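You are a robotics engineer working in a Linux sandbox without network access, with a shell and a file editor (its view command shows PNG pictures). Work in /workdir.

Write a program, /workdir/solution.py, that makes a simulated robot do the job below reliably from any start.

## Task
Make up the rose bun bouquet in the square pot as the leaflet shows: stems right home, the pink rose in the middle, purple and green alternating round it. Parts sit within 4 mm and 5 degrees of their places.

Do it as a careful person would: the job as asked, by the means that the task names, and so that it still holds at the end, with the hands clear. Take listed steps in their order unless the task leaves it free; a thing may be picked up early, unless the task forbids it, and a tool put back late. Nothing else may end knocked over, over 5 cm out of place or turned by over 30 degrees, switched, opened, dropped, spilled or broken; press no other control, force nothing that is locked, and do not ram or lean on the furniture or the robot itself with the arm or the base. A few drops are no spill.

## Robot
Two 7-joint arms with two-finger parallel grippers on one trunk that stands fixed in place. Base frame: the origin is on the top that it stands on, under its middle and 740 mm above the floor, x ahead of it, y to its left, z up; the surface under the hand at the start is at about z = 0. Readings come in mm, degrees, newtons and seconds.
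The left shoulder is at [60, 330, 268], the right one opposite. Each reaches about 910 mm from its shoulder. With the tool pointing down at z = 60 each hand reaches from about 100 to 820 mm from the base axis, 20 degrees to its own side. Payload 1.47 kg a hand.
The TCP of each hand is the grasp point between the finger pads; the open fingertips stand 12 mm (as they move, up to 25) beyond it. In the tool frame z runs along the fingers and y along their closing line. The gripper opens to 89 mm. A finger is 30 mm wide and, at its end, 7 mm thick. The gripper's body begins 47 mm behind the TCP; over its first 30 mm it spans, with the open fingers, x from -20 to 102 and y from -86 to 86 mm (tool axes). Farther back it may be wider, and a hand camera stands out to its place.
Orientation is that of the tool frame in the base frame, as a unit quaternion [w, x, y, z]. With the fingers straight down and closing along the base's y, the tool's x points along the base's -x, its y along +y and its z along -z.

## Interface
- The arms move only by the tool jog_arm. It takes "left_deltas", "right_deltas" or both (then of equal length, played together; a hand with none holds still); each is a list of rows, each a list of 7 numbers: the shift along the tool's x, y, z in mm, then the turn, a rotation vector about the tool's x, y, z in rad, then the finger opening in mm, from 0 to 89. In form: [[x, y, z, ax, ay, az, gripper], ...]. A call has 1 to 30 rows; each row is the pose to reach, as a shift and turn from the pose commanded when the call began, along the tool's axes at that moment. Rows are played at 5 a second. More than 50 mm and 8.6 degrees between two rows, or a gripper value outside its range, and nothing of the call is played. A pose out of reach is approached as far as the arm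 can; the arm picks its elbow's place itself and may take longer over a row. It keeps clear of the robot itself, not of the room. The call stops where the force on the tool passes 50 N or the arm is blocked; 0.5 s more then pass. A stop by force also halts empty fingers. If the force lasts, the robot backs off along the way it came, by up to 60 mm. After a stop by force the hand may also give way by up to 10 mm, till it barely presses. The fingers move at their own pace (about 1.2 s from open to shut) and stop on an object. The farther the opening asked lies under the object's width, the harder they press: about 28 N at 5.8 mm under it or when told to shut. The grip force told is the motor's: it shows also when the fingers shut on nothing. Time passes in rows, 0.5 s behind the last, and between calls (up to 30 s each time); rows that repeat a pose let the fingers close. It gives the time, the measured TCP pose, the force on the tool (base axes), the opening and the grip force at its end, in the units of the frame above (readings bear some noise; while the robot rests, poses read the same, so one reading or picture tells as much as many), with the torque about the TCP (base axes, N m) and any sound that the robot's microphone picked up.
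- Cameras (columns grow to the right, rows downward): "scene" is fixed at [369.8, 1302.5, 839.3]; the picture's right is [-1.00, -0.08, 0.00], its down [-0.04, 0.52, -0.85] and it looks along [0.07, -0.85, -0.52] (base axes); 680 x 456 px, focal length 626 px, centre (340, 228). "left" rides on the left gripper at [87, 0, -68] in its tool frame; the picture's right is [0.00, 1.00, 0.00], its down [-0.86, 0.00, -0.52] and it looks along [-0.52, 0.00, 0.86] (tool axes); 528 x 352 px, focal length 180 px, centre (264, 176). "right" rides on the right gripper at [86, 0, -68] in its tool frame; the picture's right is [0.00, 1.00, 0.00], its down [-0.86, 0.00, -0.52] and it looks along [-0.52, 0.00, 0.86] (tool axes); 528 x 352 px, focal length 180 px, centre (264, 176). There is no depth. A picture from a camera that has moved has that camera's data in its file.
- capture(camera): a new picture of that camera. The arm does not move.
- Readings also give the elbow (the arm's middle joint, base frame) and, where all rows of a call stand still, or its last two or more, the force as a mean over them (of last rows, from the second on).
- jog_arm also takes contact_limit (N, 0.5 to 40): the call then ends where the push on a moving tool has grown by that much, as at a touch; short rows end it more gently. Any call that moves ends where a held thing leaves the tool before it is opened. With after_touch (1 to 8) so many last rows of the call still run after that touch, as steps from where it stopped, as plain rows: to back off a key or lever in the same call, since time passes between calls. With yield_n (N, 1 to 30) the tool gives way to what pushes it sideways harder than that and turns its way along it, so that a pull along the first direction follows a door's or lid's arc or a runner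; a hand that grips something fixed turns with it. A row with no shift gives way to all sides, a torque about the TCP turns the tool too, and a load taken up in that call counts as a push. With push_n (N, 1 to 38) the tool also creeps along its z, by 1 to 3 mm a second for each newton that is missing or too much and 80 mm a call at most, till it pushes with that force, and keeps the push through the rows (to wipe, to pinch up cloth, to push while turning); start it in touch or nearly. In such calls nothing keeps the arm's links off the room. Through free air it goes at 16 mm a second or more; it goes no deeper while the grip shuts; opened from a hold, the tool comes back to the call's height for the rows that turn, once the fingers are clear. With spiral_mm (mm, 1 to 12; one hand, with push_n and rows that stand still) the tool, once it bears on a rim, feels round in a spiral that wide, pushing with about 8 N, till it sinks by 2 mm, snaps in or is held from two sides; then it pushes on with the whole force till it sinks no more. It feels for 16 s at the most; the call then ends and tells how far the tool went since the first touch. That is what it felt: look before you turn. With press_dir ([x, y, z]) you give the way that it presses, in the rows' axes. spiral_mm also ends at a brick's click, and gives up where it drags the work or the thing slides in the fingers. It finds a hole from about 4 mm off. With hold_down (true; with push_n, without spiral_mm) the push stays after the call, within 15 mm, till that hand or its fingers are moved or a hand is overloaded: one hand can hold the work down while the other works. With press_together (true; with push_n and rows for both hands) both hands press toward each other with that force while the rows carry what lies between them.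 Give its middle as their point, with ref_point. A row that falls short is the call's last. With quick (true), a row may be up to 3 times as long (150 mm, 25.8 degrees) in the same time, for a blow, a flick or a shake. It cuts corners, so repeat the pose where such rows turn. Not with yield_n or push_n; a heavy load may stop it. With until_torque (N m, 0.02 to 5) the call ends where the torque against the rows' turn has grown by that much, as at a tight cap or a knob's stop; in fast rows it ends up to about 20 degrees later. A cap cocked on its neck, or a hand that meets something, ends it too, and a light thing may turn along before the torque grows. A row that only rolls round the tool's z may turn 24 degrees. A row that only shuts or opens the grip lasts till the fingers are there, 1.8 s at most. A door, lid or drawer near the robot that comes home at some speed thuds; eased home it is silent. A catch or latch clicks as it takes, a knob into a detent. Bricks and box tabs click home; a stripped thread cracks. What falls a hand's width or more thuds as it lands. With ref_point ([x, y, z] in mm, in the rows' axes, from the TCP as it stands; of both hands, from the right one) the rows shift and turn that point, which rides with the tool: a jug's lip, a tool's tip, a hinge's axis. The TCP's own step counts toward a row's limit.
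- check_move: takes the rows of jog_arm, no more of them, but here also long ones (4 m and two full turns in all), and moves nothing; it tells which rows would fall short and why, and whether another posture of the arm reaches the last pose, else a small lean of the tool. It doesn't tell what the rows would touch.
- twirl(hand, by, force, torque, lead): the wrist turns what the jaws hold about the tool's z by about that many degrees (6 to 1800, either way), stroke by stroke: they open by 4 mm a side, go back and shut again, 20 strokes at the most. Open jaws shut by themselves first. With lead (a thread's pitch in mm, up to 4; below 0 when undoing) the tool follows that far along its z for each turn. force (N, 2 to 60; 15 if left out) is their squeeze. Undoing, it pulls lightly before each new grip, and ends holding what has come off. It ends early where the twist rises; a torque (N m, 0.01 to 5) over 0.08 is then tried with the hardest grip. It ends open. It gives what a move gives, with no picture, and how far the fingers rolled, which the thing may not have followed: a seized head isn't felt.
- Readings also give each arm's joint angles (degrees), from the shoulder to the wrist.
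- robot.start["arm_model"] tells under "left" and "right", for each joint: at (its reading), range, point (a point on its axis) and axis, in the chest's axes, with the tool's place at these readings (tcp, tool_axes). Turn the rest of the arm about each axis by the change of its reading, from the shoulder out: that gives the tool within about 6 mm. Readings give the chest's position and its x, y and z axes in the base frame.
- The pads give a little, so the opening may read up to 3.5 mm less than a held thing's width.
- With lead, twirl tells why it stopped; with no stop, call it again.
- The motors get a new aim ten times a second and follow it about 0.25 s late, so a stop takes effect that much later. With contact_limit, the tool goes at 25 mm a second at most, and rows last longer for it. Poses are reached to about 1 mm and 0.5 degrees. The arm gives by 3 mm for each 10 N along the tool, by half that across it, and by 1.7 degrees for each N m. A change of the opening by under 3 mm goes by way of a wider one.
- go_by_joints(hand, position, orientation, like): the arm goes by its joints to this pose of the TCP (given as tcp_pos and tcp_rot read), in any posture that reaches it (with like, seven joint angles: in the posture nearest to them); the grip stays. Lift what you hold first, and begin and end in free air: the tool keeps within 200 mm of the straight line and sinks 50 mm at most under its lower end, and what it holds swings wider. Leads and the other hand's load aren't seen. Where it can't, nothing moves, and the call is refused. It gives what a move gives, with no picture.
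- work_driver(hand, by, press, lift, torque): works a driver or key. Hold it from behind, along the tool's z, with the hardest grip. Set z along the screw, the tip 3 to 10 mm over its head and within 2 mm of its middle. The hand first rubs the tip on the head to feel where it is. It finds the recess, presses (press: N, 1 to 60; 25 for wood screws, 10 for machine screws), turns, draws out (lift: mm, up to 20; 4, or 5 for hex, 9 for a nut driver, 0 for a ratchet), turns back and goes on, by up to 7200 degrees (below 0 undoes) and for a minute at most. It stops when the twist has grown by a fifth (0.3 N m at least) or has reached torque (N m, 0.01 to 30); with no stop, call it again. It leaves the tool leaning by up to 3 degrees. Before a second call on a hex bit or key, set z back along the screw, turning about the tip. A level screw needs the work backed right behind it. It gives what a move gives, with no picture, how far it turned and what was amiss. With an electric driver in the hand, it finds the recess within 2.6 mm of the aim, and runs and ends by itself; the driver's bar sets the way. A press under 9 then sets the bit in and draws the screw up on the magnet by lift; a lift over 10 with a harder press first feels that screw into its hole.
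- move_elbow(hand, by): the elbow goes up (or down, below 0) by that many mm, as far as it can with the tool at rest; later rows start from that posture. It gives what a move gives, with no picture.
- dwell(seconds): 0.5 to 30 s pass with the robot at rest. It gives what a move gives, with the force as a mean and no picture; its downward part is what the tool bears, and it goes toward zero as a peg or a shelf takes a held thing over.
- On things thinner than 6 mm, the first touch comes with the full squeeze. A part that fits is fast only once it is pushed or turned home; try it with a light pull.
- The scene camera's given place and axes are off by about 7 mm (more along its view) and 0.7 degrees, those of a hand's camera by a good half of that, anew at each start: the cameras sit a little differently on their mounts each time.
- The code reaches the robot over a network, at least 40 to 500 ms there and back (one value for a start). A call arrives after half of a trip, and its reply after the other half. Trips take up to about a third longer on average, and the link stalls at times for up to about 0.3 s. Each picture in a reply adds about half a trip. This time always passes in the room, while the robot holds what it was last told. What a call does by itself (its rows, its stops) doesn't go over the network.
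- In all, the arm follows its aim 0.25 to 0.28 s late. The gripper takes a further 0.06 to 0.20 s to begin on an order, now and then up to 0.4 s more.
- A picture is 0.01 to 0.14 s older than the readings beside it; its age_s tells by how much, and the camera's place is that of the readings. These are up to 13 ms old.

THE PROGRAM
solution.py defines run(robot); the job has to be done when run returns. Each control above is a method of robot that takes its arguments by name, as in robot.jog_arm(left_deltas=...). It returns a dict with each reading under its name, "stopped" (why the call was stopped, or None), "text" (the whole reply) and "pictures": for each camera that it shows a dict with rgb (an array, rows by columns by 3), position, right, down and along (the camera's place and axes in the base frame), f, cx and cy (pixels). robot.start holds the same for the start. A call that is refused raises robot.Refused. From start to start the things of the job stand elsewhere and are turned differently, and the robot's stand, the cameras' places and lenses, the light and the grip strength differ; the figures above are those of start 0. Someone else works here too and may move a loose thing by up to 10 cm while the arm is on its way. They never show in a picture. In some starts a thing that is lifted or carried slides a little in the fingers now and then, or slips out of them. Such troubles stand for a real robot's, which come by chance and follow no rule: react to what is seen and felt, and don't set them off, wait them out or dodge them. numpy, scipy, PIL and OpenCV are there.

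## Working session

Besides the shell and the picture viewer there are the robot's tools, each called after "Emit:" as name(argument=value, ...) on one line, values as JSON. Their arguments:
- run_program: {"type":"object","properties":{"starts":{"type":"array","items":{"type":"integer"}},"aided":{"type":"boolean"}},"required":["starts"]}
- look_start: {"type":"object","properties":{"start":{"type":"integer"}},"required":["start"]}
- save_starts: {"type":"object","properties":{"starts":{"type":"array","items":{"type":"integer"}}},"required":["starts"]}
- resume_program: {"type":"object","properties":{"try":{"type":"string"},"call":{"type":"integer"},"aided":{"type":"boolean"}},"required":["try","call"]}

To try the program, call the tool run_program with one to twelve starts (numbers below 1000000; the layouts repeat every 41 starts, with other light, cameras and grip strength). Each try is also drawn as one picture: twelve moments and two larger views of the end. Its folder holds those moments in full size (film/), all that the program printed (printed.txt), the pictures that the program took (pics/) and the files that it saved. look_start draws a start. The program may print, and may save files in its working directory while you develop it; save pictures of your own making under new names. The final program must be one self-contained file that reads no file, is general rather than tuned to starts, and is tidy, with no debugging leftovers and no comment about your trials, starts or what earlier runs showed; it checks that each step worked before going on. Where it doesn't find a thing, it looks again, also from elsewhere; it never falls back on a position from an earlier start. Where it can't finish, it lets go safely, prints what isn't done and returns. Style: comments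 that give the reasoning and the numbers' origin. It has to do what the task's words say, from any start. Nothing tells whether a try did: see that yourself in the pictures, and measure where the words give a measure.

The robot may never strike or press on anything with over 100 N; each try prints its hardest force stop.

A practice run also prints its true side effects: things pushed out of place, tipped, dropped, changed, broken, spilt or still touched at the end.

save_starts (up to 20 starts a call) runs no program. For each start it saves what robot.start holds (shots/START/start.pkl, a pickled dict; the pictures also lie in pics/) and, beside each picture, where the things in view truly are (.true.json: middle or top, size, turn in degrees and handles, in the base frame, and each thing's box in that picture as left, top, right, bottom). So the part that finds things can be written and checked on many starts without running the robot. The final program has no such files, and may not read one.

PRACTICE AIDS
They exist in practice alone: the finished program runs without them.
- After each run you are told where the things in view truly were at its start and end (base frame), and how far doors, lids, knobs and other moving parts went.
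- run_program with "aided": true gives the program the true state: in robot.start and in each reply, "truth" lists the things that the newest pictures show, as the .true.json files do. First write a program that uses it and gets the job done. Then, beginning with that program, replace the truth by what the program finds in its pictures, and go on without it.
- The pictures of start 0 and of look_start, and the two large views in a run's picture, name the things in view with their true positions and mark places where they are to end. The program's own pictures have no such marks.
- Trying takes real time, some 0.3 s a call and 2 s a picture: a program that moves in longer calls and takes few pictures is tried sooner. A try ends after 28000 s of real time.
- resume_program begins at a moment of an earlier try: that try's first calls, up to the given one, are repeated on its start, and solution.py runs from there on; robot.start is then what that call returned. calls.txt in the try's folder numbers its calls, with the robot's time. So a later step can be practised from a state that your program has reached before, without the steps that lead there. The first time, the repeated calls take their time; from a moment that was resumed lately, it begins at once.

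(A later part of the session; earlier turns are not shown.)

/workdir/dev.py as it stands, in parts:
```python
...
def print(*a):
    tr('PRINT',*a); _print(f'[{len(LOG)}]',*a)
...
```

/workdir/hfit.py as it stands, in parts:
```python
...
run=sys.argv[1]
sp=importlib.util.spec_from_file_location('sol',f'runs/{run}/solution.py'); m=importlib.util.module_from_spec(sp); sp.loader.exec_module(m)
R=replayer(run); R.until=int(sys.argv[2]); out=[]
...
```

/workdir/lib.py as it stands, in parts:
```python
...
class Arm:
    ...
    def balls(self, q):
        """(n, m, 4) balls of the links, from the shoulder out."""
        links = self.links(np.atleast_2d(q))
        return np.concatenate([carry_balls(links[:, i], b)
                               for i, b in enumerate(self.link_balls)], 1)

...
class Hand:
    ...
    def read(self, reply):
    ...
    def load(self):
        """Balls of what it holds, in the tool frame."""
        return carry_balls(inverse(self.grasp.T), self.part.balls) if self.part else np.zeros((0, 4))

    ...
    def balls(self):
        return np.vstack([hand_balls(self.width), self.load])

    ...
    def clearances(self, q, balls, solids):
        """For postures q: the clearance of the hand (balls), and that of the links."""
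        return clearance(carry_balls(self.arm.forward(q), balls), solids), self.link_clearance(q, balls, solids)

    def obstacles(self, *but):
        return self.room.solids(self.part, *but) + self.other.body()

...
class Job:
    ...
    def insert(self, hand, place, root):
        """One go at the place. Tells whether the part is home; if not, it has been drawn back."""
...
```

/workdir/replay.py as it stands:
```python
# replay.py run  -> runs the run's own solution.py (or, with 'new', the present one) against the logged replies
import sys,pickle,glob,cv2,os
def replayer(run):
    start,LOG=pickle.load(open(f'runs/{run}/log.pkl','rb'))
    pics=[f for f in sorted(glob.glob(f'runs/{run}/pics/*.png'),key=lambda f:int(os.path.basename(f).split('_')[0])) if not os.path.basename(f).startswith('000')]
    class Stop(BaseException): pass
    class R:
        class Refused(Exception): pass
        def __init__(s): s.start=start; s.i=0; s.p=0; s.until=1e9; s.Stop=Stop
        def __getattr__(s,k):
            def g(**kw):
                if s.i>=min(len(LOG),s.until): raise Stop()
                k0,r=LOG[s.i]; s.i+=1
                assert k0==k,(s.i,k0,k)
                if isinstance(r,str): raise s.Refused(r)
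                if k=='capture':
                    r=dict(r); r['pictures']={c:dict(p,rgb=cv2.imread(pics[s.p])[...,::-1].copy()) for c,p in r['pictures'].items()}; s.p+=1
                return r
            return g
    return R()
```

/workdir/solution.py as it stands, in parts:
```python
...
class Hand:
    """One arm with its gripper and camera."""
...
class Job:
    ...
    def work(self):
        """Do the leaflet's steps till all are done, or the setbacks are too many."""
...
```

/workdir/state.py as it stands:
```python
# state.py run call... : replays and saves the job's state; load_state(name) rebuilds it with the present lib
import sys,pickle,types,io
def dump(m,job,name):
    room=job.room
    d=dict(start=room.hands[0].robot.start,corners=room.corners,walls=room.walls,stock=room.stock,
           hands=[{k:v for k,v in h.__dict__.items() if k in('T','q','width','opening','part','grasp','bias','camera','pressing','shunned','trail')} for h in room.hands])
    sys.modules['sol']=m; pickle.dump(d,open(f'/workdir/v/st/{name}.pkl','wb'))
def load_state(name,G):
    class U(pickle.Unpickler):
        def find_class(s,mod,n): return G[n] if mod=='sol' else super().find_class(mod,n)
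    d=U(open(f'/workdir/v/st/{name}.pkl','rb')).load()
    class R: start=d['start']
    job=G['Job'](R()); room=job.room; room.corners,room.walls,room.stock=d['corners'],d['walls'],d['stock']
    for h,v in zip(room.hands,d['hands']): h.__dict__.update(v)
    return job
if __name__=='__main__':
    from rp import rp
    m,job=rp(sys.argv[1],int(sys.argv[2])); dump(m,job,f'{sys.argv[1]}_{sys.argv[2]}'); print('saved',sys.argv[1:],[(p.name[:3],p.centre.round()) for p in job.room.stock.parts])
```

```bash
cd /workdir; t(){ echo "== $1"; grep -v '  pic' runs/$1/trace.txt | cut -c1-230 | awk -F'[][]' -v a=$2 -v b=$3 '$2>=a && $2<=b'; }; t 017_start5 66 82; t 017_start7 193 204;  t 017_start7 398 408; t 017_start8 186 197; t 017_start10 262 279 | head -20; sed -n 70,80p runs/017_start5/calls.txt
```

```text
== 017_start5
[66]     fit holder 1 H 0.84/332 moved [-0.3 -0.1  0.3] 1.0 err [-0.5 -0.4 -1.2] tilt 1.0/1
[66]     fit pot 1 S 0.65/60 moved [ 0.4 -0.1 -0. ] 0.2 err [-0.1 -0.2 -0.5] tilt 0.0/0
[68]    jog_arm right [417.8, -28.7, 213.9] F [-0.9, -0.4, -0.5] w 53.1 27.4 ['stopped in row 19 (right hand): touch']
[70] inspect 
[75]     fit holder 2 S 0.94/596 moved [0.4 0.5 0. ] 0.2 err [-0.1  0.4 -0.3] tilt 0.0/0
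[75]     fit holder 2 A 0.94/596 moved [ 0. -0.  0.] 0.0 err [-0.1  0.4 -0.3] tilt 0.0/0
[75] plan_transfer -> stem [329.3 137.6 106.7] cost 5.5 right 15/53 open 71 direct 5.0s
[77]    go_by_joints left [65.4, 152.8, 329.8] F [-0.3, 0.7, 0.0] w 88.9 0.1 ['the left upper arm leant on something, up to 37 N', 'stops so far: 1', 'stopped (left hand): the arm was blocked; the commanded pose is now the measure
[77] PRINT Setback: the left arm was stopped: stopped (left hand): the arm was blocked; the commanded pose is now the measured one.
[78]    jog_arm left [65.9, 153.4, 389.8] F [-0.5, -0.7, 0.7] w 88.9 0.0 ['the left upper arm leant on something, up to 6 N', 'stops so far: 1']
[79]    jog_arm left [65.8, 153.3, 389.4] F [-0.4, -0.5, 0.1] w 88.9 0.0 ['stops so far: 1']
[80]    jog_arm right [454.1, -107.8, 398.8] F [-0.1, -0.2, -0.4] w 61.9 0.1 ['stops so far: 1']
[81]    jog_arm right [455.0, -108.4, 399.6] F [-0.8, 0.0, 0.2] w 88.9 0.1 ['stops so far: 1']
[82]    go_by_joints left [250.2, -84.1, 366.4] F [0.2, -1.1, -0.2] w 88.9 0.0 ['stops so far: 1']
== 017_start7
[193]     fit stem 2 A 0.56/272 moved [ 0.4  0.5 -0.8] 1.1 err [-0.7 76.8 -0.8] tilt 77.2/78
[193]     fit stem 2 A 0.56/271 moved [0.1 0.  0. ] 0.4 err [-0.7 76.8 -0.8] tilt 77.2/78
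[193]     fit stem 2 A 0.08/291 moved [-3.   8.9  3.4] 5.4 err [ 15.4 127.3  57.4] tilt 174.6/78
[193]     fit stem 2 A 0.56/271 moved [ 0.5  0.5 -0.1] 1.0 err [-0.6 76.8 -0.1] tilt 77.2/78
[193]     fit stem 2 A 0.55/270 moved [ 0.7  5.5 -0.3] 1.6 err [-0.6 76.8 -0.3] tilt 77.2/78
[193]     fit stem 2 A 0.52/282 moved [-2.9  0.7  3. ] 3.0 err [ 0.8 76.6 10.2] tilt 80.0/78
[193] plan_transfer -> stem [401.4 438.7  23.7] cost 17.3 left -78/7 open 25 relay [637.1 430.9   2.8] 2.0s
[193] pick 
[197]     fit stem 1 S 0.00/167 moved [0. 0. 0.] 0.0 err [-0.7 76.8 -0.8] tilt 77.2/78
[199] PRINT Setback: the stem has shifted.
[199] inspect 
[199] plan_transfer -> stem [401.4 438.7  23.7] cost 17.3 left 78/7 open 25 relay [ 19.3 745.8   2.8] 2.2s
[204]     fit stem 2 A 0.02/304 moved [-1.   0.9 -0.1] 2.4 err [-3.  78.4 -1.9] tilt 75.8/78
[204]     fit stem 2 A 0.02/310 moved [-0.3 -0.1  0.1] 1.6 err [-4.4 78.5 -1.1] tilt 76.7/78
[204] PRINT Setback: the stem is not where it was.
== 017_start7
[400]     fit holder 2 S 0.89/286 moved [-0.  -0.4 -0.2] 0.1 err [ 0.2 -0.2 -0.5] tilt 0.0/0
[400]     fit purple rose 2 A 0.95/99 moved [-1.3 -1.4 -2.8] 0.1 err [ 0.2  0.9 -1.1] tilt 22.4/22
[400]     fit holder 2 A 0.85/276 moved [ 0.2  0.3 -1.2] 0.5 err [ 0.3  0.1 -1.5] tilt 0.5/0
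[400]     fit stem 2 A 0.89/53 moved [ 1.   0.2 -0.6] 3.1 err [ 0.4 -2.1  0.5] tilt 25.3/22
[400]     fit green rose 2 A 0.88/80 moved [-2.2  0.9 -2.9] 0.4 err [ 0.5  0.4 -1.3] tilt 22.8/22
[400]     fit green rose 2 A 0.81/52 moved [ 0.9 -1.1 -1.8] 0.2 err [-0.4  1.1 -0.2] tilt 22.4/22
[400] plan_transfer -> purple rose [183.9 145.7  23.8] cost 9.7 right -0/47 open 64.8 relay [262.  33.   8.] 3.1s
[403] PRINT Setback: the right hand cannot get a look at the purple rose.
[403] inspect 
[403] plan_transfer -> purple rose [183.9 145.7  23.8] cost 11.0 left 14/47 open 64.8 relay [ 287. -167.    0.] 2.9s
== 017_start8
[189]     fit stem 1 S 0.08/140 moved [0.5 7.6 0. ] 3.1 err [ 33.4 -38.8  -0.9] tilt 77.7/77
[191] PRINT Setback: the stem has shifted.
[191] inspect 
[191] plan_transfer -> stem [484.5 505.6  24.1] cost 7.4 left 35/53 open 71 direct 1.7s
[196]     fit stem 2 A 0.00/278 moved [0. 0. 0.] 0.0 err [ 55.6 -82.    0. ] tilt 77.7/78
[196]     fit stem 2 A 0.00/278 moved [0. 0. 0.] 0.0 err [ 55.6 -82.    0. ] tilt 77.7/78
[196] PRINT Setback: the stem is not where it was.
== 017_start10
[264]     fit green rose 1 S 1.00/69 moved [0.4 0.  0. ] 0.0 err [ 1.8 -0.8 -0.2] tilt 0.0/0
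[265]    jog_arm right [136.9, 116.3, 36.0] F [-0.7, 0.1, 0.1] w 65.0 0.0 
[266]     fit green rose 1 S 0.00/112 moved [0. 0. 0.] 0.0 err [-26.6 -59.8  -0.2] tilt 0.0/0
[268] PRINT Setback: the green rose has shifted.
[268] inspect 
[268] plan_transfer -> green rose [136.4 116.2  19. ] cost 6.3 left 14/47 open 64.8 direct 1.5s
[275]     fit green rose 2 A 0.00/152 moved [0. 0. 0.] 0.0 err [-26.6 -59.8  -0.2] tilt 0.0/0
[279]     fit green rose 4 A 0.00/289 moved [0. 0. 0.] 0.0 err [-26.6 -59.8  -0.2] tilt 0.0/0
[279]     fit green rose 4 A 0.00/289 moved [0. 0. 0.] 0.0 err [-26.6 -59.8  -0.2] tilt 0.0/0
[279]     fit green rose 4 A 0.00/294 moved [0. 0. 0.] 0.0 err [-24.8 -59.8  -1.5] tilt 75.0/0
[279]     fit green rose 4 A 0.00/295 moved [0. 0. 0.] 0.0 err [-24.9 -59.3  -1.5] tilt 75.0/0
[279]     fit green rose 4 A 0.00/296 moved [0. 0. 0.] 0.0 err [-25.1 -58.9  -1.5] tilt 75.0/0
[279]     fit green rose 4 A 0.00/298 moved [0. 0. 0.] 0.0 err [-25.3 -58.6  -1.5] tilt 75.0/0
[279]     fit green rose 4 A 0.00/300 moved [0. 0. 0.] 0.0 err [-25.7 -58.3  -1.5] tilt 75.0/0
[279]     fit green rose 4 A 0.00/300 moved [0. 0. 0.] 0.0 err [-26.1 -58.1  -1.5] tilt 75.0/0
[279]     fit green rose 4 A 0.00/301 moved [0. 0. 0.] 0.0 err [-26.6 -58.1  -1.5] tilt 75.0/0
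[279]     fit green rose 4 A 0.00/300 moved [0. 0. 0.] 0.0 err [-27.  -58.1  -1.5] tilt 75.0/0
[279]     fit green rose 4 A 0.00/300 moved [0. 0. 0.] 0.0 err [-27.4 -58.3  -1.5] tilt 75.0/0
[279]     fit green rose 4 A 0.00/300 moved [0. 0. 0.] 0.0 err [-27.8 -58.6  -1.5] tilt 75.0/0
70 122.3 s jog_arm
71 124.3 s go_by_joints
72 124.4 s capture
73 126.6 s go_by_joints
74 128.3 s go_by_joints
75 128.4 s capture
76 140.5 s go_by_joints
77 142.3 s go_by_joints
78 143.3 s jog_arm
79 144.3 s jog_arm
80 146.1 s jog_arm
```

```bash
cd /workdir; python3 state.py 017_start5 76; cat > /tmp/r.py <<'E'
import os,sys,pickle; os.chdir('/workdir'); sys.path.insert(0,'.')
exec(open('lib.py').read()); np.set_printoptions(suppress=True,precision=1,linewidth=220)
from state import load_state
job=load_state('017_start5_76',globals()); room=job.room; L,R=room.hands
print(room.corners,[(w.normals,w.offsets) for w in room.walls])
s,LOG=pickle.load(open('runs/017_start5/log.pkl','rb')); LOG=[(k,r) for k,r in LOG if not isinstance(r,str)]
for k,r in LOG[73:79]: print(k,r.get('left_joint angles'),r.get('left_elbow'),r.get('left_tcp_pos'),r.get('right_tcp_pos'))
print(LOG[76][1]['text'][-700:])
q=np.radians(LOG[76][1]['left_joint angles']); B=L.arm.balls(q)[0]
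print(B)
for s in L.obstacles():
    a=L.clearances(q[None],L.balls(),[s])
    if min(a)[0]<39: print(type(s).__name__,s.low.round(),s.high.round(),np.ravel(a))
E
python3 /tmp/r.py; grep -h 'leant\|struck\|touched\|bump' runs/01[5-7]_*/trace.txt | cut -c1-220 | head -20
```

```text
saved ['017_start5', '76'] [('hol', array([418., -30., 141.])), ('pot', array([418., -30.,  50.])), ('ste', array([329., 138., 107.])), ('ste', array([ 23., 207.,  24.])), ('ste', array([407., 227.,  24.])), ('ste', array([261., 282.,  24.])), ('gre', array([ 749., -123.,   19.])), ('gre', array([701., 135.,  24.])), ('pur', array([552., 112.,  27.])), ('pur', array([574., -72.,  18.])), ('pin', array([635.,  80.,  27.]))]
[[-300. -384.    0.]
 [1196. -384.    0.]
 [1196.  504.    0.]
 [-300.  504.    0.]] [(array([[-1., -0., -0.]]), array([-1186.])), (array([[-0., -1., -0.]]), array([-494.]))]
go_by_joints [-3.5, -53.4, 4.9, 132.8, 3.9, 100.4, 146.6] [-143.9, 313.3, 484.1] [255.9, 307.3, 376.1] [454.5, -108.3, 264.2]
capture None None None None
go_by_joints [49.5, -31.2, 11.2, 133.9, -1.6, 107.7, 91.5] [-18.5, 404.8, 546.6] [159.1, 173.3, 293.9] [454.3, -108.1, 264.2]
go_by_joints [88.0, -33.3, 8.6, 129.9, -5.9, 113.2, 84.3] [48.5, 446.9, 539.7] [65.4, 152.8, 329.8] [454.2, -108.0, 264.1]
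jog_arm [87.7, -31.4, 8.3, 118.7, -6.9, 122.3, 83.1] [44.9, 436.8, 546.6] [65.9, 153.4, 389.8] [454.3, -108.0, 264.1]
jog_arm [87.7, -31.3, 8.3, 118.7, -6.9, 122.3, 83.1] [44.8, 433.8, 547.1] [65.8, 153.3, 389.4] [454.3, -108.0, 264.1]
02, 0.0]
left_width: 88.9
left_finger_force: 0.1
left_joint angles: [88.0, -33.3, 8.6, 129.9, -5.9, 113.2, 84.3]
left_elbow: [48.5, 446.9, 539.7]
right_tcp_pos: [454.2, -108.0, 264.1]
right_tcp_rot: [-0.192, 0.815, 0.514, -0.185]
right_ft_force: [-0.7, 0.6, 0.3]
right_wrist_torque: [-0.03, 0.01, -0.03]
right_width: 61.9
right_finger_force: 0.1
right_joint angles: [15.7, 16.4, 5.0, 90.6, 15.8, 98.8, -44.8]
right_elbow: [188.4, -291.4, 531.9]
the left upper arm leant on something, up to 37 N
chest position: [0.1, 0.0, 268.2]
chest axes: [[1.0, 0.0, 0.0], [0.0, 1.0, 0.0001], [0.0, -0.0001, 1.0]]
stops so far: 1
stopped (left hand): the arm was blocked; the commanded pose is now the measured one
[[ 50.1 329.7 268.   62. ]
 [-21.8 327.  268.   56. ]
 [-26.  360.9 319.9  50. ]
 [-14.2 395.4 371.7  54. ]
 [ 49.5 404.8 382.5  58. ]
 [ 55.9 438.2 438.5  54. ]
 [ 51.6 446.  499.1  56. ]
 [ 38.3 448.3 540.3  58. ]
 [122.6 440.5 548.3  56. ]
 [115.3 383.5 573.5  52. ]
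 [ 95.5 336.2 601.7  54. ]
 [ 31.9 325.9 604.7  58. ]
 [ 26.2 256.6 596.3  52. ]
 [ 51.2 199.1 595.3  48. ]
 [ 78.4 146.4 595.1  44. ]
 [ 74.1  93.  588.7  50. ]
 [ 13.5  99.6 577.1  52. ]
 [ 11.3  59.5 566.7  50. ]
 [ 10.8  26.8 551.4  52. ]
 [ 22.3  53.4 504.7  45. ]]
Convex [-100000. -100000. -100000.] [100000. 100000. 100000.] [ 40.  -12.3]
Balls [-316.  184.  -16.] [ 36. 516. 316.] [40.   1.8]
[77]    go_by_joints left [65.4, 152.8, 329.8] F [-0.3, 0.7, 0.0] w 88.9 0.1 ['the left upper arm leant on something, up to 37 N', 'stops so far: 1', 'stopped (left hand): the arm was blocked; the commanded pose is now t
[78]    jog_arm left [65.9, 153.4, 389.8] F [-0.5, -0.7, 0.7] w 88.9 0.0 ['the left upper arm leant on something, up to 6 N', 'stops so far: 1']
```

View /workdir/runs/017_start5/film.png

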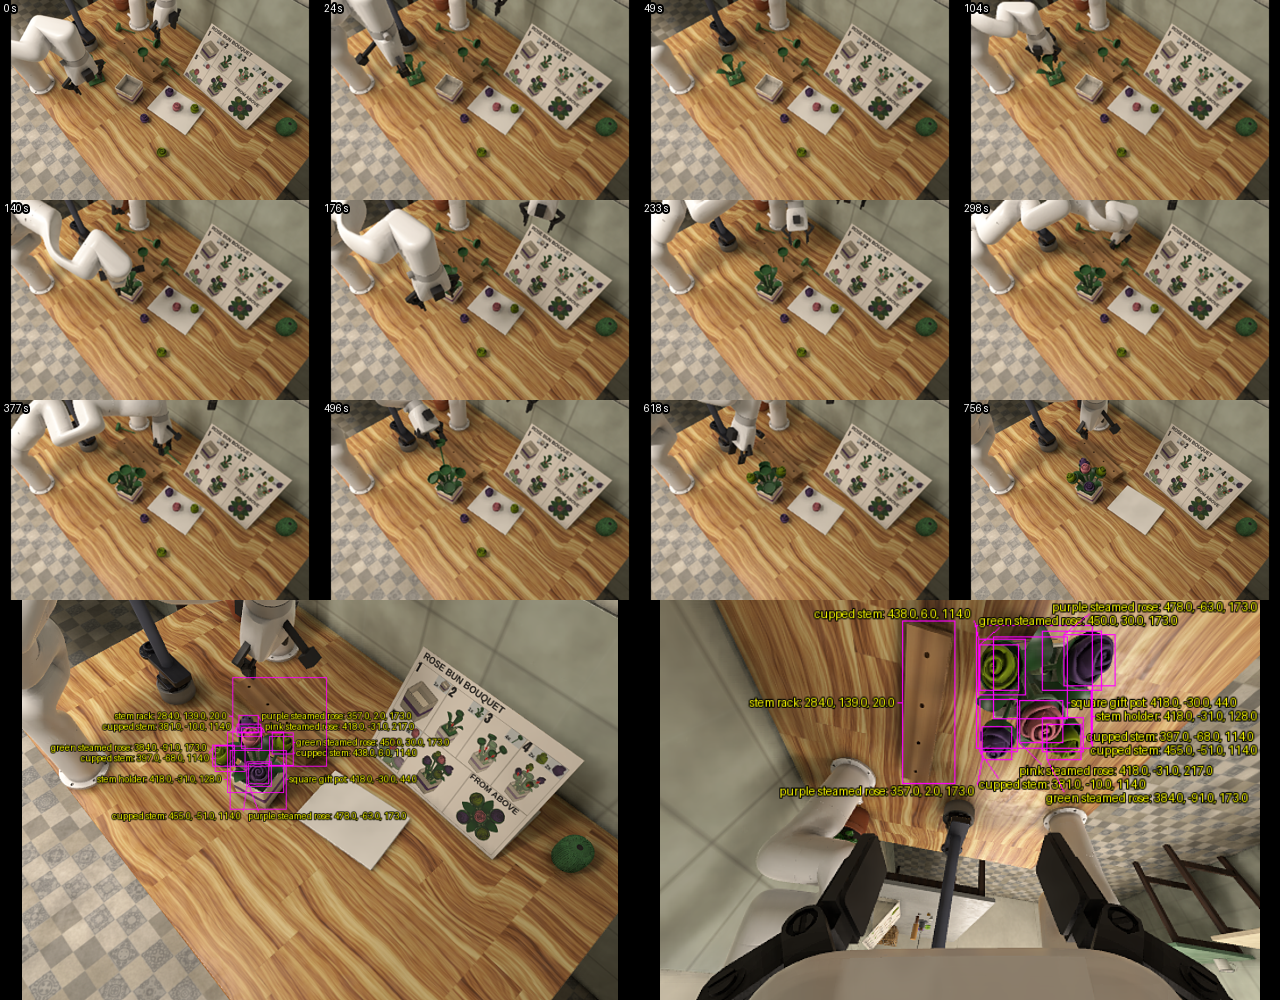

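```bash
cd /workdir; cat > /tmp/r.py <<'E'
import os,sys; os.chdir('/workdir'); sys.path.insert(0,'.')
import importlib.util,numpy as np
from replay import replayer
np.set_printoptions(suppress=True,precision=1,linewidth=200)
run=sys.argv[1]
sp=importlib.util.spec_from_file_location('sol',f'runs/{run}/solution.py'); m=importlib.util.module_from_spec(sp); sp.loader.exec_module(m)
R=replayer(run); R.until=int(sys.argv[2]); job=m.Job(R)
sw=m.Hand.swing
def swing(self,q,h=3):
    a=self.q; O=self.obstacles(); r=None
    try: sw(self,q,h)
    finally:
        c0=self.clearances(np.linspace(a,q,20),self.balls(),O); c1=self.clearances(np.linspace(a,self.q,20),self.balls(),O)
        d=np.degrees(self.q-q)
        if np.abs(d).max()>2 or min(c1[0].min(),c1[1].min())<9: print(R.i,self.name,np.degrees(q),'diff',d,'planned',np.min(c0,1),'got',np.min(c1,1))
m.Hand.swing=swing
try: job.work()
except R.Stop: pass
E
python3 /tmp/r.py 017_start5 440 > /tmp/a.txt & python3 /tmp/r.py 017_start7 410 > /tmp/b.txt; wait; cat /tmp/a.txt /tmp/b.txt
```

```text
9 left [ 35.7 -19.7 -13.2 109.6  -4.4  89.7  45. ] diff [-2.7  0.2  2.1  0.   0.7 -0.1 -0.6] planned [40. 36.] got [40. 36.]
11 left [ 33.  -19.5 -11.1 109.6  -3.7  89.6 135. ] diff [-4.7  0.2  3.7  0.1  1.3 -0.1 -1. ] planned [40. 36.] got [40. 36.]
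15 right [ 79.1 -27.  -43.5 107.3 -18.3  92.9 -45. ] diff [-3.9  1.7  2.2  0.1  1.8 -0.7 -1.8] planned [40. 36.] got [40. 36.]
17 right [ 75.2 -25.3 -41.3 107.4 -16.5  92.2  45. ] diff [-5.1  1.7  3.2  0.1  2.2 -0.7 -1.9] planned [40. 36.] got [40. 36.]
19 right [ 70.1 -23.6 -38.1 107.5 -14.3  91.5 135. ] diff [-5.3  1.4  3.6  0.2  2.  -0.6 -2. ] planned [40. 36.] got [40. 36.]
21 right [ 86.1 -35.2  -3.3 123.7  -1.9  91.5  73.5] diff [-3.8  0.2  2.5 -0.2  1.5  0.2 -1.8] planned [40. 36.] got [40. 36.]
23 right [ 82.2 -33.6  -7.2 123.7  -4.   89.7  75.2] diff [-4.9  0.6  3.2 -0.2  1.9 -0.1 -2.3] planned [40. 36.] got [40. 36.]
25 right [ 94.    4.  -15.8  91.3   1.1  84.8 160.4] diff [-7.8 -0.   8.1 -0.2 -0.5  0.2  0.6] planned [40. 28.] got [40.  27.7]
33 right [ 97.7 -14.2 -16.3  97.9  -0.7 108.6  13.8] diff [ 3.2 -0.2 -2.5 -0.1 -0.5 -0.   0.8] planned [27.8 35. ] got [27.7 35. ]
37 right [67.7 -1.7  3.8 90.5  0.1 91.2 32.6] diff [-3.6  0.1  3.7 -0.3  0.1  0.3 -0. ] planned [35.6 36. ] got [35.6 36. ]
41 right [ 85.8  -2.5 -17.9  84.4  -4.  104.9 117.8] diff [-14.8   0.2  14.4  -0.2   0.5   0.3  -0.2] planned [40. 36.] got [40. 36.]
42 right [112.4   2.4 -22.5  92.4   0.9  85.4 135.6] diff [-6.5 -0.1  6.6 -0.1 -0.3  0.1  0.1] planned [25.4 24.8] got [26.1 25.1]
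45 right [ 89.2   2.  -17.3  97.2 -17.1  96.1 151.9] diff [ 4.5  0.2 -4.6 -0.1  0.4 -0.  -0.1] planned [25.5 25. ] got [25.5 25. ]
50 right [ 51.4  -8.4 -11.7 129.2  12.7  86.6  37.9] diff [-6.6  0.   6.2  0.1  0.7  0.  -0.7] planned [40. 40.] got [40. 40.]
52 right [ 59.7  11.9   9.5 109.4  -7.2 117.  -54.8] diff [-2.5  0.3  2.8 -0.2 -0.3  0.2  0.1] planned [26.4 40. ] got [26.2 40. ]
62 right [ 36.6   0.1   3.4  86.3  -0.1  93.5 -36.5] diff [ 5.5 -0.2 -5.5  0.2 -0.  -0.2 -0. ] planned [40. 40.] got [40. 40.]
64 right [ 36.6  -2.4   3.5 108.6  -0.1  73.8 -36.4] diff [ 4.8 -0.2 -4.8  0.2 -0.1 -0.2  0. ] planned [39. 40.] got [39.4 40. ]
71 right [ 64.4   9.6 -12.9  99.3  -0.3  88.8   8.7] diff [-3.  -0.   3.2 -0.1 -0.4  0.2  0.4] planned [26.1 40. ] got [26.7 40. ]
73 right [48.9  6.7 -7.9 95.8 -7.9 86.7 -9.5] diff [ 5.2  0.  -5.3  0.2  0.4 -0.3 -0.3] planned [32.5 40. ] got [32.5 40. ]
76 left [ 52.2 -31.1   9.  133.9  -2.1 107.6  92.5] diff [-2.7 -0.1  2.2 -0.   0.5  0.1 -1. ] planned [ 40. -40.] got [ 40. -40.]
77 left [139.3 -36.3   4.3 125.3 -11.8 120.3  75. ] diff [-51.3   3.    4.3   4.6   5.9  -7.1   9.3] planned [ 37.8 -25. ] got [ 40. -25.]
[0] Setback: the left arm was stopped: stopped (left hand): the arm was blocked; the commanded pose is now the measured one.
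82 left [ 76.5  -4.1 -10.6  98.6  -0.8  85.4   5.6] diff [-0.9  0.1  0.8 -0.   0.2  0.  -0.1] planned [40.  -2.6] got [40.  -2.6]
84 left [66.8 -4.  -6.1 95.  12.1 85.4  9.1] diff [ 6.5  0.2 -6.  -0.4 -0.6  0.2  0.4] planned [40. 36.] got [40. 36.]
88 left [10.2 -0.7 10.2 92.1  0.1 88.6 89.9] diff [ 4.9 -0.3 -4.9  0.4 -0.  -0.4  0.2] planned [40. 36.] got [40. 36.]
90 right [ 47.7  -5.   -2.   97.6 -11.  101.1  21.8] diff [-2.9  0.3  2.9 -0.3  0.   0.3 -0.1] planned [40. 36.] got [40. 36.]
91 right [ 66.8  -7.1  -2.2 101.6  -0.3  85.5  18.2] diff [-2.8  0.1  2.7 -0.1  0.1 -0.  -0.1] planned [40. 36.] got [40. 36.]
95 left [  7.6  13.6  -7.4  77.9   1.7  88.6 114.2] diff [-1.9 -0.2  2.5  0.3 -0.6 -0.2  0.7] planned [40. 36.] got [40. 36.]
97 right [ 99.4 -15.6  -6.6 110.5  -1.8  85.   75.5] diff [-4.3  0.3  3.6 -0.3  0.9  0.3 -1.1] planned [40.  18.9] got [40.  18.5]
104 right [ 47.8 -53.5  13.6 127.5  11.3 104.9 151. ] diff [-2.9 -0.7  1.1 -0.1  1.1  0.5 -2. ] planned [40. 36.] got [40.  34.6]
108 left [ 13.2   3.9 -12.2  85.8   0.8  90.3  39.3] diff [ 6.8  0.1 -7.1  0.1  0.6 -0.1 -0.4] planned [40. 36.] got [40. 36.]
115 left [  7.9  55.4  40.4  50.5   0.9  97.2 139.8] diff [ 1.4 -0.4 -3.  -0.9  2.3  0.4 -1.1] planned [40.   1.1] got [40.   1.1]
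122 right [ 41.9   2.5 -13.8  96.9   3.5  78.2  78. ] diff [-13.   -0.2  13.3   0.3  -0.5  -0.1   0.5] planned [40. 40.] got [40. 40.]
128 right [ 60.2  30.7   7.3  81.1 -44.1  77.5 -43. ] diff [ 1.4 -0.1 -2.1  0.2  1.  -0.6 -0.2] planned [26.6 40. ] got [26.6 40. ]
129 right [ 56.1  24.4  12.2  89.8 -15.6  76.2 -47.5] diff [-1.7 -0.1  2.1  0.2 -0.8 -0.1  0.7] planned [40. 40.] got [40. 40.]
136 right [ 50.5  36.1 -18.5  45.3  14.9 110.9 127.9] diff [-2.  -0.2  4.3 -0.1 -2.2 -0.1  1. ] planned [40. 40.] got [40. 40.]
151 right [35.5  7.6 -9.2 98.9 16.5 92.4 64.9] diff [-1.9  0.1  2.2 -0.2 -0.2  0.2  0.2] planned [33.5 40. ] got [33.2 40. ]
153 left [ -25.5   -2.3   21.8   88.7    0.9   93.5 -136.5] diff [ 3.2  0.1 -3.2 -0.1  0.   0.1 -0.2] planned [40.  27.6] got [40.  27.6]
161 right [  71.7   60.1  -19.8   47.4   32.5   87.6 -132.4] diff [-1.3 -0.6  3.3  0.3 -2.8 -0.8  0.9] planned [40. 40.] got [40. 40.]
171 right [ 17.2   2.3  -1.1 110.   49.3  75.1  33.8] diff [-9.2 -0.1  9.5  0.1 -0.4 -0.3  0. ] planned [40. 40.] got [40. 40.]
172 right [ 34.2   1.9  -7.5 108.2  32.6  72.3  42.7] diff [-20.4  -0.1  20.8   0.2  -0.7  -0.5   0.4] planned [40. 40.] got [40. 40.]
174 right [ 29.9  -0.2   4.8 106.5   7.6  88.3 -67.8] diff [-14.4  -0.   14.5  -0.   -0.2   0.    0.5] planned [29.4 40. ] got [29.3 40. ]
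189 right [ 62.8 -18.9   2.  149.1 -39.7  43.7  80. ] diff [-2.8  0.   2.9  0.   1.  -0.4 -0.7] planned [30.1 40. ] got [30.1 40. ]
210 right [ 23.8   0.2  20.9 108.6   0.3  84.6 105.3] diff [-2.4 -0.3  2.4  0.3  0.2 -0.3 -0. ] planned [29.3 40. ] got [29.4 40. ]
212 right [ 40.7  -6.9  14.7 113.6  14.7  81.   66. ] diff [-3.9  0.1  3.5 -0.3  0.5  0.4 -0.4] planned [25. 40.] got [25.2 40. ]
213 right [ 58.1   1.  -12.  108.2   7.4  78.4  -6.9] diff [-24.9  -0.1  25.2   0.   -0.6  -0.2   0.8] planned [38.8 40. ] got [39.2 40. ]
225 right [ 8.2 21.8 11.8 84.2 24.  95.9 29.9] diff [-2.3  0.2  3.  -0.  -1.2 -0.3  0.8] planned [40. 40.] got [40. 40.]
230 left [ 8.9 -8.  -6.6 97.6 -0.9 90.3 98.6] diff [-6.   0.1  5.5 -0.1  0.7  0.1 -0.6] planned [29.  16.6] got [29.1 23.3]
232 right [ 51.9  16.5   5.8  87.1   3.4  70.6 -29.7] diff [-1.9  0.1  2.4 -0.1 -0.9 -0.   0.8] planned [33. 40.] got [33.1 40. ]
236 right [  69.9   -6.     9.5  147.1   25.1   25.7 -123.4] diff [-5.9 -0.1  5.9 -0.2  0.9  0.5 -0.9] planned [28.2 40. ] got [27.3 40. ]
239 right [ 74.2   5.2  -5.1 140.1  43.3  17.5 -51.7] diff [-2.2  0.1  2.2 -0.1 -0.9  0.   0.7] planned [34.4 40. ] got [34.2 40. ]
240 right [ 97.   11.7  -8.7 133.4  61.1  18.7   7.4] diff [-4.3 -0.1  4.4  0.  -1.1 -0.7  0.8] planned [14.8 40. ] got [14.1 40. ]
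257 right [ -4.   -0.4  -4.1 145.3  65.8  57.1  -5. ] diff [-5.4  0.2  5.3  0.   0.1  0.1  0. ] planned [40. 40.] got [40. 40.]
260 right [  25.5    3.3  -30.7  146.1   71.3   45.2 -134.5] diff [-9.6 -0.3  9.8  0.  -0.5 -0.5  0.2] planned [40. 40.] got [40. 40.]
268 right [  73.8  -28.2    0.4  132.8  -54.4   63.5 -112.5] diff [-2.2  0.3  1.6 -0.1  0.9 -0.9 -0.1] planned [40. 40.] got [40. 40.]
270 right [ 74.  -17.8   1.4 141.4 -64.   60.3 -84.6] diff [-3.  -0.2  2.6  0.1  0.7 -0.7 -0.6] planned [32.2 40. ] got [31.9 40. ]
301 right [ 42.1  45.9  -4.6  28.5   8.9 121.7 112.3] diff [-0.9  1.1  2.5 -2.2 -1.5  1.   0.7] planned [40. 40.] got [40. 40.]
313 right [ 67.  -10.6 -11.4 130.1 -10.1  45.8 129.6] diff [-3.6  0.2  3.6 -0.1  0.7 -0.  -0.4] planned [26.4 40. ] got [26.8 40. ]
340 left [-34.3 -13.2  22.6 102.5   5.   89.7 -42.7] diff [ 2.3  0.1 -1.8  0.1 -0.5 -0.1  0.7] planned [29.7 15. ] got [30.3 15.4]
343 right [ 41.7  -4.7   7.9 110.9 -15.2  96.1 -38.9] diff [-8.7 -0.1  8.3 -0.2  0.6 -0.1 -0.5] planned [40. 40.] got [40. 40.]
362 right [ 26.   22.9  -8.3  61.8  20.5 110.3   0.7] diff [ 1.9  0.2 -2.9 -0.   1.   0.1 -0.5] planned [40. 40.] got [40. 40.]
364 right [29.  19.3 -9.6 86.7 19.6 89.9  5. ] diff [ 1.8  0.4 -2.1 -0.5  0.7  0.4 -0.2] planned [40. 40.] got [40. 40.]
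373 right [  6.7  -5.6   1.8 129.3  57.5  55.2 101.6] diff [ 7.9  0.1 -7.6 -0.1 -0.6 -0.5  0.3] planned [38.3 40. ] got [38.2 40. ]
376 right [ 18.7   5.   -7.4 119.4  70.9  35.2  56.7] diff [-3.  -0.   3.1 -0.1 -0.9 -0.2  0.7] planned [40. 40.] got [40. 40.]
381 right [ 38.9  33.3 -16.3  68.9  22.6  75.9 -50.5] diff [-1.9 -0.4  3.   0.1 -1.9 -0.3  0.8] planned [40. 40.] got [40. 40.]
382 right [ 45.7  31.1 -18.1  76.1  -7.2  95.2 -90.7] diff [-2.  -0.3  3.1 -0.  -1.4  0.1  0.8] planned [29.9 40. ] got [29.5 40. ]
396 right [  23.3   16.9    2.5   98.6  -13.2   54.5 -104.3] diff [ 1.9  0.  -2.2 -0.1  0.8 -0.  -0.7] planned [16.5 40. ] got [16.5 40. ]
408 right [ 58.5 -24.3  -5.6 142.5 -20.2  39.8 -75.2] diff [-2.6  0.2  2.5 -0.1  1.7 -0.3 -1.2] planned [40. 40.] got [40. 40.]
434 right [ 31.6  -4.   -9.9 108.   27.   89.2  39.9] diff [-11.6  -0.1  11.1   0.    0.8   0.1  -0.7] planned [36.9 40. ] got [36.9 40. ]
5 left [-67.6 -13.6  -3.3 103.6  -0.8  90.  135. ] diff [-2.2 -0.1  1.9  0.1  0.4 -0.1 -0.1] planned [40. 36.] got [40. 36.]
7 left [-69.8 -13.7  -1.4 103.7  -0.4  89.9  45. ] diff [ 5.3  0.1 -4.5 -0.2 -1.   0.1  1. ] planned [40. 36.] got [40. 36.]
9 left [-64.5 -13.6  -5.9 103.5  -1.4  90.  -45. ] diff [ 3.4 -0.1 -2.8  0.  -0.6  0.   0.6] planned [40. 36.] got [40. 36.]
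11 left [ -61.1  -13.7   -8.7  103.5   -2.    90.  -135. ] diff [ 3.9 -0.1 -3.4 -0.1 -0.7  0.1  0.6] planned [40. 36.] got [40. 36.]
14 right [ 39.9  18.8   5.7  66.8  -1.8  94.5 -45. ] diff [ 2.5  0.  -3.4  0.   1.1  0.  -0.6] planned [40. 36.] got [40. 36.]
20 right [ 88.9 -14.9 -10.5 107.7  -2.7  86.9  43.6] diff [-3.5 -0.   3.   0.1  0.7 -0.1 -0.7] planned [40. 36.] got [40. 36.]
28 left [-29.3  10.7  -3.2  78.7   0.6  90.5 153. ] diff [-2.4  0.3  3.3 -0.2 -0.9  0.1  0.8] planned [40. 36.] got [40. 36.]
30 right [ 79.8 -12.   -8.8 105.   -1.8  86.8  81.9] diff [-3.6 -0.   3.1 -0.   0.7  0.  -0.4] planned [40. 36.] got [40. 36.]
33 right [ 82.1  -7.8   8.  104.5   1.1  83.2 -20. ] diff [ 2.2 -0.  -2.   0.2 -0.3 -0.2  0.4] planned [38.6 20.9] got [38.4 21.1]
35 left [-92.1  14.4   8.8  68.7  -2.2  97.   46.1] diff [ 4.8  0.2 -6.3 -0.4  1.7  0.1 -1. ] planned [40. 36.] got [40. 36.]
40 left [ 68.1 -26.9  -6.1  80.8  -1.6 132.9 -38.9] diff [-2.2  0.3  1.1 -0.3  0.4  0.2 -1.3] planned [40. 36.] got [40. 36.]
43 left [ 83.  -37.6  -1.8 124.2  -1.   90.9 -26.1] diff [-2.6  0.   1.6  0.   1.  -0.1 -1.3] planned [31.1 36. ] got [30.7 36. ]
44 left [ 87.8 -44.9 -11.2 125.5  -8.   98.8  14.7] diff [-3.8  0.4  2.   0.1  1.3 -0.4 -2. ] planned [35.7 36. ] got [34.8 36. ]
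75 left [ 21.8 -12.9  -4.5 123.8   1.  100.1  81.9] diff [-4.5 -0.1  4.1  0.   0.5 -0.1 -0.6] planned [37.1 40. ] got [37.3 40. ]
78 left [-56.6  20.7  18.5 102.1   9.1  88.2  58.2] diff [ 2.  -0.2 -2.3 -0.1  0.5  0.2 -0.5] planned [40. 40.] got [40. 40.]
119 left [ 59.1  -8.8   5.5 119.2 -28.1 138.7 -10.3] diff [-3.2 -0.   3.   0.1 -0.1 -0.1 -0.6] planned [34.2 38. ] got [34.3 38. ]
125 left [ 50.6  -8.5   8.  112.3  -5.5 106.8  49.3] diff [-4.3 -0.1  4.   0.   0.4 -0.1 -0.5] planned [26.4 40. ] got [26.3 40. ]
126 left [ 58.2  -1.2   4.7 130.9 -22.9 121.1  -0.3] diff [-8.6  0.1  8.6  0.1 -0.1 -0.  -0.4] planned [29.7 40. ] got [29.3 40. ]
160 left [-18.8   7.6  -6.5 136.8  42.2  32.6  18.6] diff [ 6.   0.1 -6.   0.   1.3  0.2 -0.9] planned [40. 40.] got [39.7 40. ]
170 left [-12.9   1.   -0.9 108.5   9.8  69.6 -80.4] diff [-4.3 -0.2  4.3  0.2  0.1 -0.2  0. ] planned [40. 40.] got [40. 40.]
171 left [ 21.5  -4.8  16.2 102.8 -31.1 120.2 -70.4] diff [-3.3 -0.1  3.3  0.   0.1 -0.2 -0.1] planned [35.7 40. ] got [35.7 40. ]
173 left [ 21.3  -2.5  15.6 119.2 -28.5 103.8 -61. ] diff [-3.4 -0.3  3.3  0.2  0.1 -0.2 -0.1] planned [33.7 40. ] got [33.5 40. ]
184 left [ 11.9  -5.3  18.  125.  -33.4  90.9 -67. ] diff [ 2.7  0.1 -3.  -0.2  0.   0.2 -0.1] planned [30.4 40. ] got [30.4 40. ]
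187 left [ -6.3   8.7   6.3 114.2   3.7  87.3 127.4] diff [ 5.2  0.  -5.4 -0.1  0.5  0.2 -0.5] planned [28.7 40. ] got [28.7 40. ]
195 left [-20.8   1.2   2.2 130.   20.1  44.1  66. ] diff [ 4.  -0.1 -4.   0.2  0.4 -0.2 -0.1] planned [22.6 40. ] got [22.6 40. ]
196 left [-16.3  -4.6   8.5 143.8  -5.   49.5  72.2] diff [ 4.7 -0.  -4.7  0.1 -0.7  0.1  0.5] planned [37.1 40. ] got [36.8 40. ]
[0] Setback: the stem has shifted.
201 left [-12.1   2.2  -9.  137.5  16.6  43.2  76.5] diff [-5.5 -0.   5.4 -0.  -0.2 -0.2  0. ] planned [32.3 40. ] got [32.3 40. ]
203 left [  0.8  -2.7   0.6 138.6 -10.5  53.5 152.1] diff [-7.  -0.1  7.   0.   0.4 -0.1 -0.4] planned [29.5 40. ] got [29.7 40. ]
[0] Setback: the stem is not where it was.
223 right [ 85.5 -17.5 -21.8 111.4  -6.5  85.   14.9] diff [-4.1  0.7  3.1 -0.3  1.3  0.1 -1.3] planned [34.  17.9] got [34.  20.6]
225 left [-90.2  24.   -6.8  62.6   2.8  93.5  -0.4] diff [ 1.8 -0.3 -2.6  0.6  0.9 -0.3 -0.4] planned [40. 36.] got [40. 36.]
228 left [  1.1 -52.3   2.5 133.4   2.   98.9 138.2] diff [-2.7 -0.1  1.1  0.   1.2 -0.  -2. ] planned [40. 36.] got [40. 36.]
231 left [  43.6  -47.5   16.   115.    16.3  105.9 -138.5] diff [ 2.5  0.4 -0.9  0.2 -1.  -0.7  1.5] planned [40.  17.6] got [40.  17.6]
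238 right [34.   7.7 29.  83.2 -3.7 90.1 75.3] diff [-3.6  0.   3.7  0.3 -0.3 -0.1  0.3] planned [40.  33.4] got [40. 36.]
242 right [ 37.4  31.8  19.   48.8 -10.  100.7 149. ] diff [ 1.6 -0.1 -2.7 -0.5  1.1  0.3 -0.4] planned [30.2 33.1] got [30.2 31.9]
248 left [-45.6  -9.3   8.8 133.5  12.6  93.5 -37.6] diff [ 3.2  0.2 -2.9 -0.1 -0.4 -0.2  0.3] planned [29.6 40. ] got [29.8 40. ]
254 left [  67.     3.3   -8.6  132.8  -21.    96.8 -133.6] diff [-8.7  0.   8.8 -0.  -0.2  0.3  0.1] planned [40. 40.] got [40. 40.]
257 left [  44.4   -0.4    1.5  130.3  -32.    88.3 -142.6] diff [ 6.6  0.3 -6.6 -0.4  0.1  0.3  0. ] planned [40. 40.] got [40. 40.]
258 left [   2.9    4.6   10.4  130.9  -30.3   60.6 -120.6] diff [ 2.8 -0.1 -2.7  0.1  0.2  0.1 -0.3] planned [28.4 40. ] got [28. 40.]
260 left [  -6.9    3.1    8.8  126.9  -34.1   58.2 -128.2] diff [ 6.6  0.3 -6.7 -0.4  0.6  0.2 -0.3] planned [27.6 40. ] got [26.9 40. ]
272 left [-92.9 -17.9  -1.1 152.6  10.1  51.3 123.6] diff [ 3.1 -0.1 -2.9  0.1 -1.3 -0.2  1.2] planned [18.5 40. ] got [18.5 40. ]
278 left [-74.5  -1.4 -16.1 136.   11.8  69.1  92.9] diff [-8.4 -0.   8.4  0.1  0.2  0.1 -0.1] planned [36.7 40. ] got [36.9 40. ]
283 left [-63.2   3.8 -12.6 133.6 -10.2  60.2 156.4] diff [-3.   0.1  3.  -0.2 -0.3  0.3  0.3] planned [40. 40.] got [40. 40.]
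296 left [ 47.6 -63.   -4.2 156.9 -15.9  92.  143.5] diff [-4.6  0.2  2.7  0.3  2.1 -1.1 -3.3] planned [32.8 40. ] got [31.2 40. ]
308 left [-30.   -1.   15.4 117.3  14.8  94.6 116.3] diff [ 8.8  0.4 -8.8 -0.3 -0.2  0.2  0.2] planned [40. 40.] got [40. 40.]
311 left [ 38.5 -38.1 -10.9 143.3 -31.5  97.6 -25.8] diff [-2.3  0.2  1.6  0.   0.7 -0.8 -1.1] planned [27.7 40. ] got [27.5 40. ]
313 right [-22.  -52.1   8.9 106.5 -11.2 114.5 109.8] diff [ 32.5   2.9  -7.3  -1.8 -10.9   7.   20.8] planned [31.7 40. ] got [31.6 -7.3]
315 right [-11.  -66.    0.2 105.7 -25.8 128.3 108.2] diff [24.2  0.9  2.4 -2.6 -4.9 10.  19.7] planned [-4.4 -7.3] got [ -2.1 -27.1]
316 right [-32.6 -82.9  -1.1 106.7 -29.5 135.1  85.8] diff [-1.  -0.  -0.4  0.1  0.2 -0.4 -0.9] planned [ -3.9 -27.1] got [ -4.  -27.1]
316 right [-32.6 -82.9  -1.1 106.7 -29.5 135.1  85.8] diff [-1.  -0.  -0.4  0.1  0.2 -0.4 -0.9] planned [-4.4 -7.3] got [-5.3 -7.3]
317 right [-43.9 -84.6 -29.3  88.  -82.4 150.5  24.6] diff [-21.   16.5 -20.    2.3  20.6 -23.4  -8.6] planned [39.2 40. ] got [10.9 29.9]
319 left [ 61.    6.8 -14.1 124.2   9.3  82.9 -68.8] diff [-7.4 -0.1  7.6 -0.1 -0.9 -0.1  1. ] planned [35.6 40. ] got [36.3 40. ]
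321 left [ 28.4  -8.1   7.1 145.4  28.9  61.3  40.6] diff [ 3.4  0.  -3.4  0.1 -0.4 -0.3  0.2] planned [40. 40.] got [40. 40.]
324 left [ 34.5  -3.8  13.7 140.4  14.   53.6  38.7] diff [ 2.5 -0.1 -2.6  0.   0.1 -0.  -0.2] planned [40. 40.] got [40. 40.]
342 left [-52.6 -30.2  14.1 139.6  23.6 104.    4.9] diff [ 2.8  0.3 -2.1  0.  -0.6 -0.6  1. ] planned [35.9 40. ] got [36.2 40. ]
353 left [ 33.1  -1.7   6.6 139.4   0.3  42.3  19.5] diff [-7.1 -0.   7.2  0.   0.4 -0.1 -0.2] planned [40. 40.] got [40. 40.]
361 left [ 27.5 -13.3  -8.3 104.   -8.1 110.8  13.7] diff [-2.6  0.1  2.1 -0.1  0.4 -0.  -0.5] planned [40. 40.] got [40. 40.]
363 left [ 27.2 -14.1  -9.  124.4  -8.2  91.3  15.7] diff [-3.2  0.1  2.8 -0.   0.5 -0.1 -0.7] planned [40. 40.] got [40. 40.]
372 left [ 45.2 -38.   -6.8 144.5 -11.5  87.6 140.2] diff [-3.6  0.4  2.9 -0.   1.3 -0.3 -1.9] planned [40. 40.] got [40. 40.]
375 left [ 62.2 -23.5 -14.7 156.3 -15.   61.5 112.3] diff [-3.3  0.3  3.3  0.1  1.2 -0.4 -1.2] planned [39.1 40. ] got [39.1 40. ]
402 left [ 18.1 -89.5  -2.1 121.9  56.4 124.3 -58.1] diff [-31.    5.2 -12.3  -3.6   8.5  25.5 -16.3] planned [40. 40.] got [40. 40.]
403 left [  6.8 -91.1  26.3  97.5  77.5 153.  -79.2] diff [ 39.8  33.9  28.4   5.4 -30.2 -42.2  22.5] planned [40.   1.7] got [ -1.8 -42.5]
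[0] Setback: the right hand cannot get a look at the purple rose.
407 left [ 74.7 -33.3 -11.3 149.3  -7.6  84.6 -37.4] diff [-2.1  0.4  1.6 -0.   0.9 -0.  -1.2] planned [32.6 21.9] got [30.1 21.8]
410 left [ 62.9 -21.8  -8.2 153.6   7.9  75.4 109.8] diff [-4.9  0.1  5.   0.   1.4  0.1 -1.1] planned [32.3 40. ] got [32.5 40. ]
```

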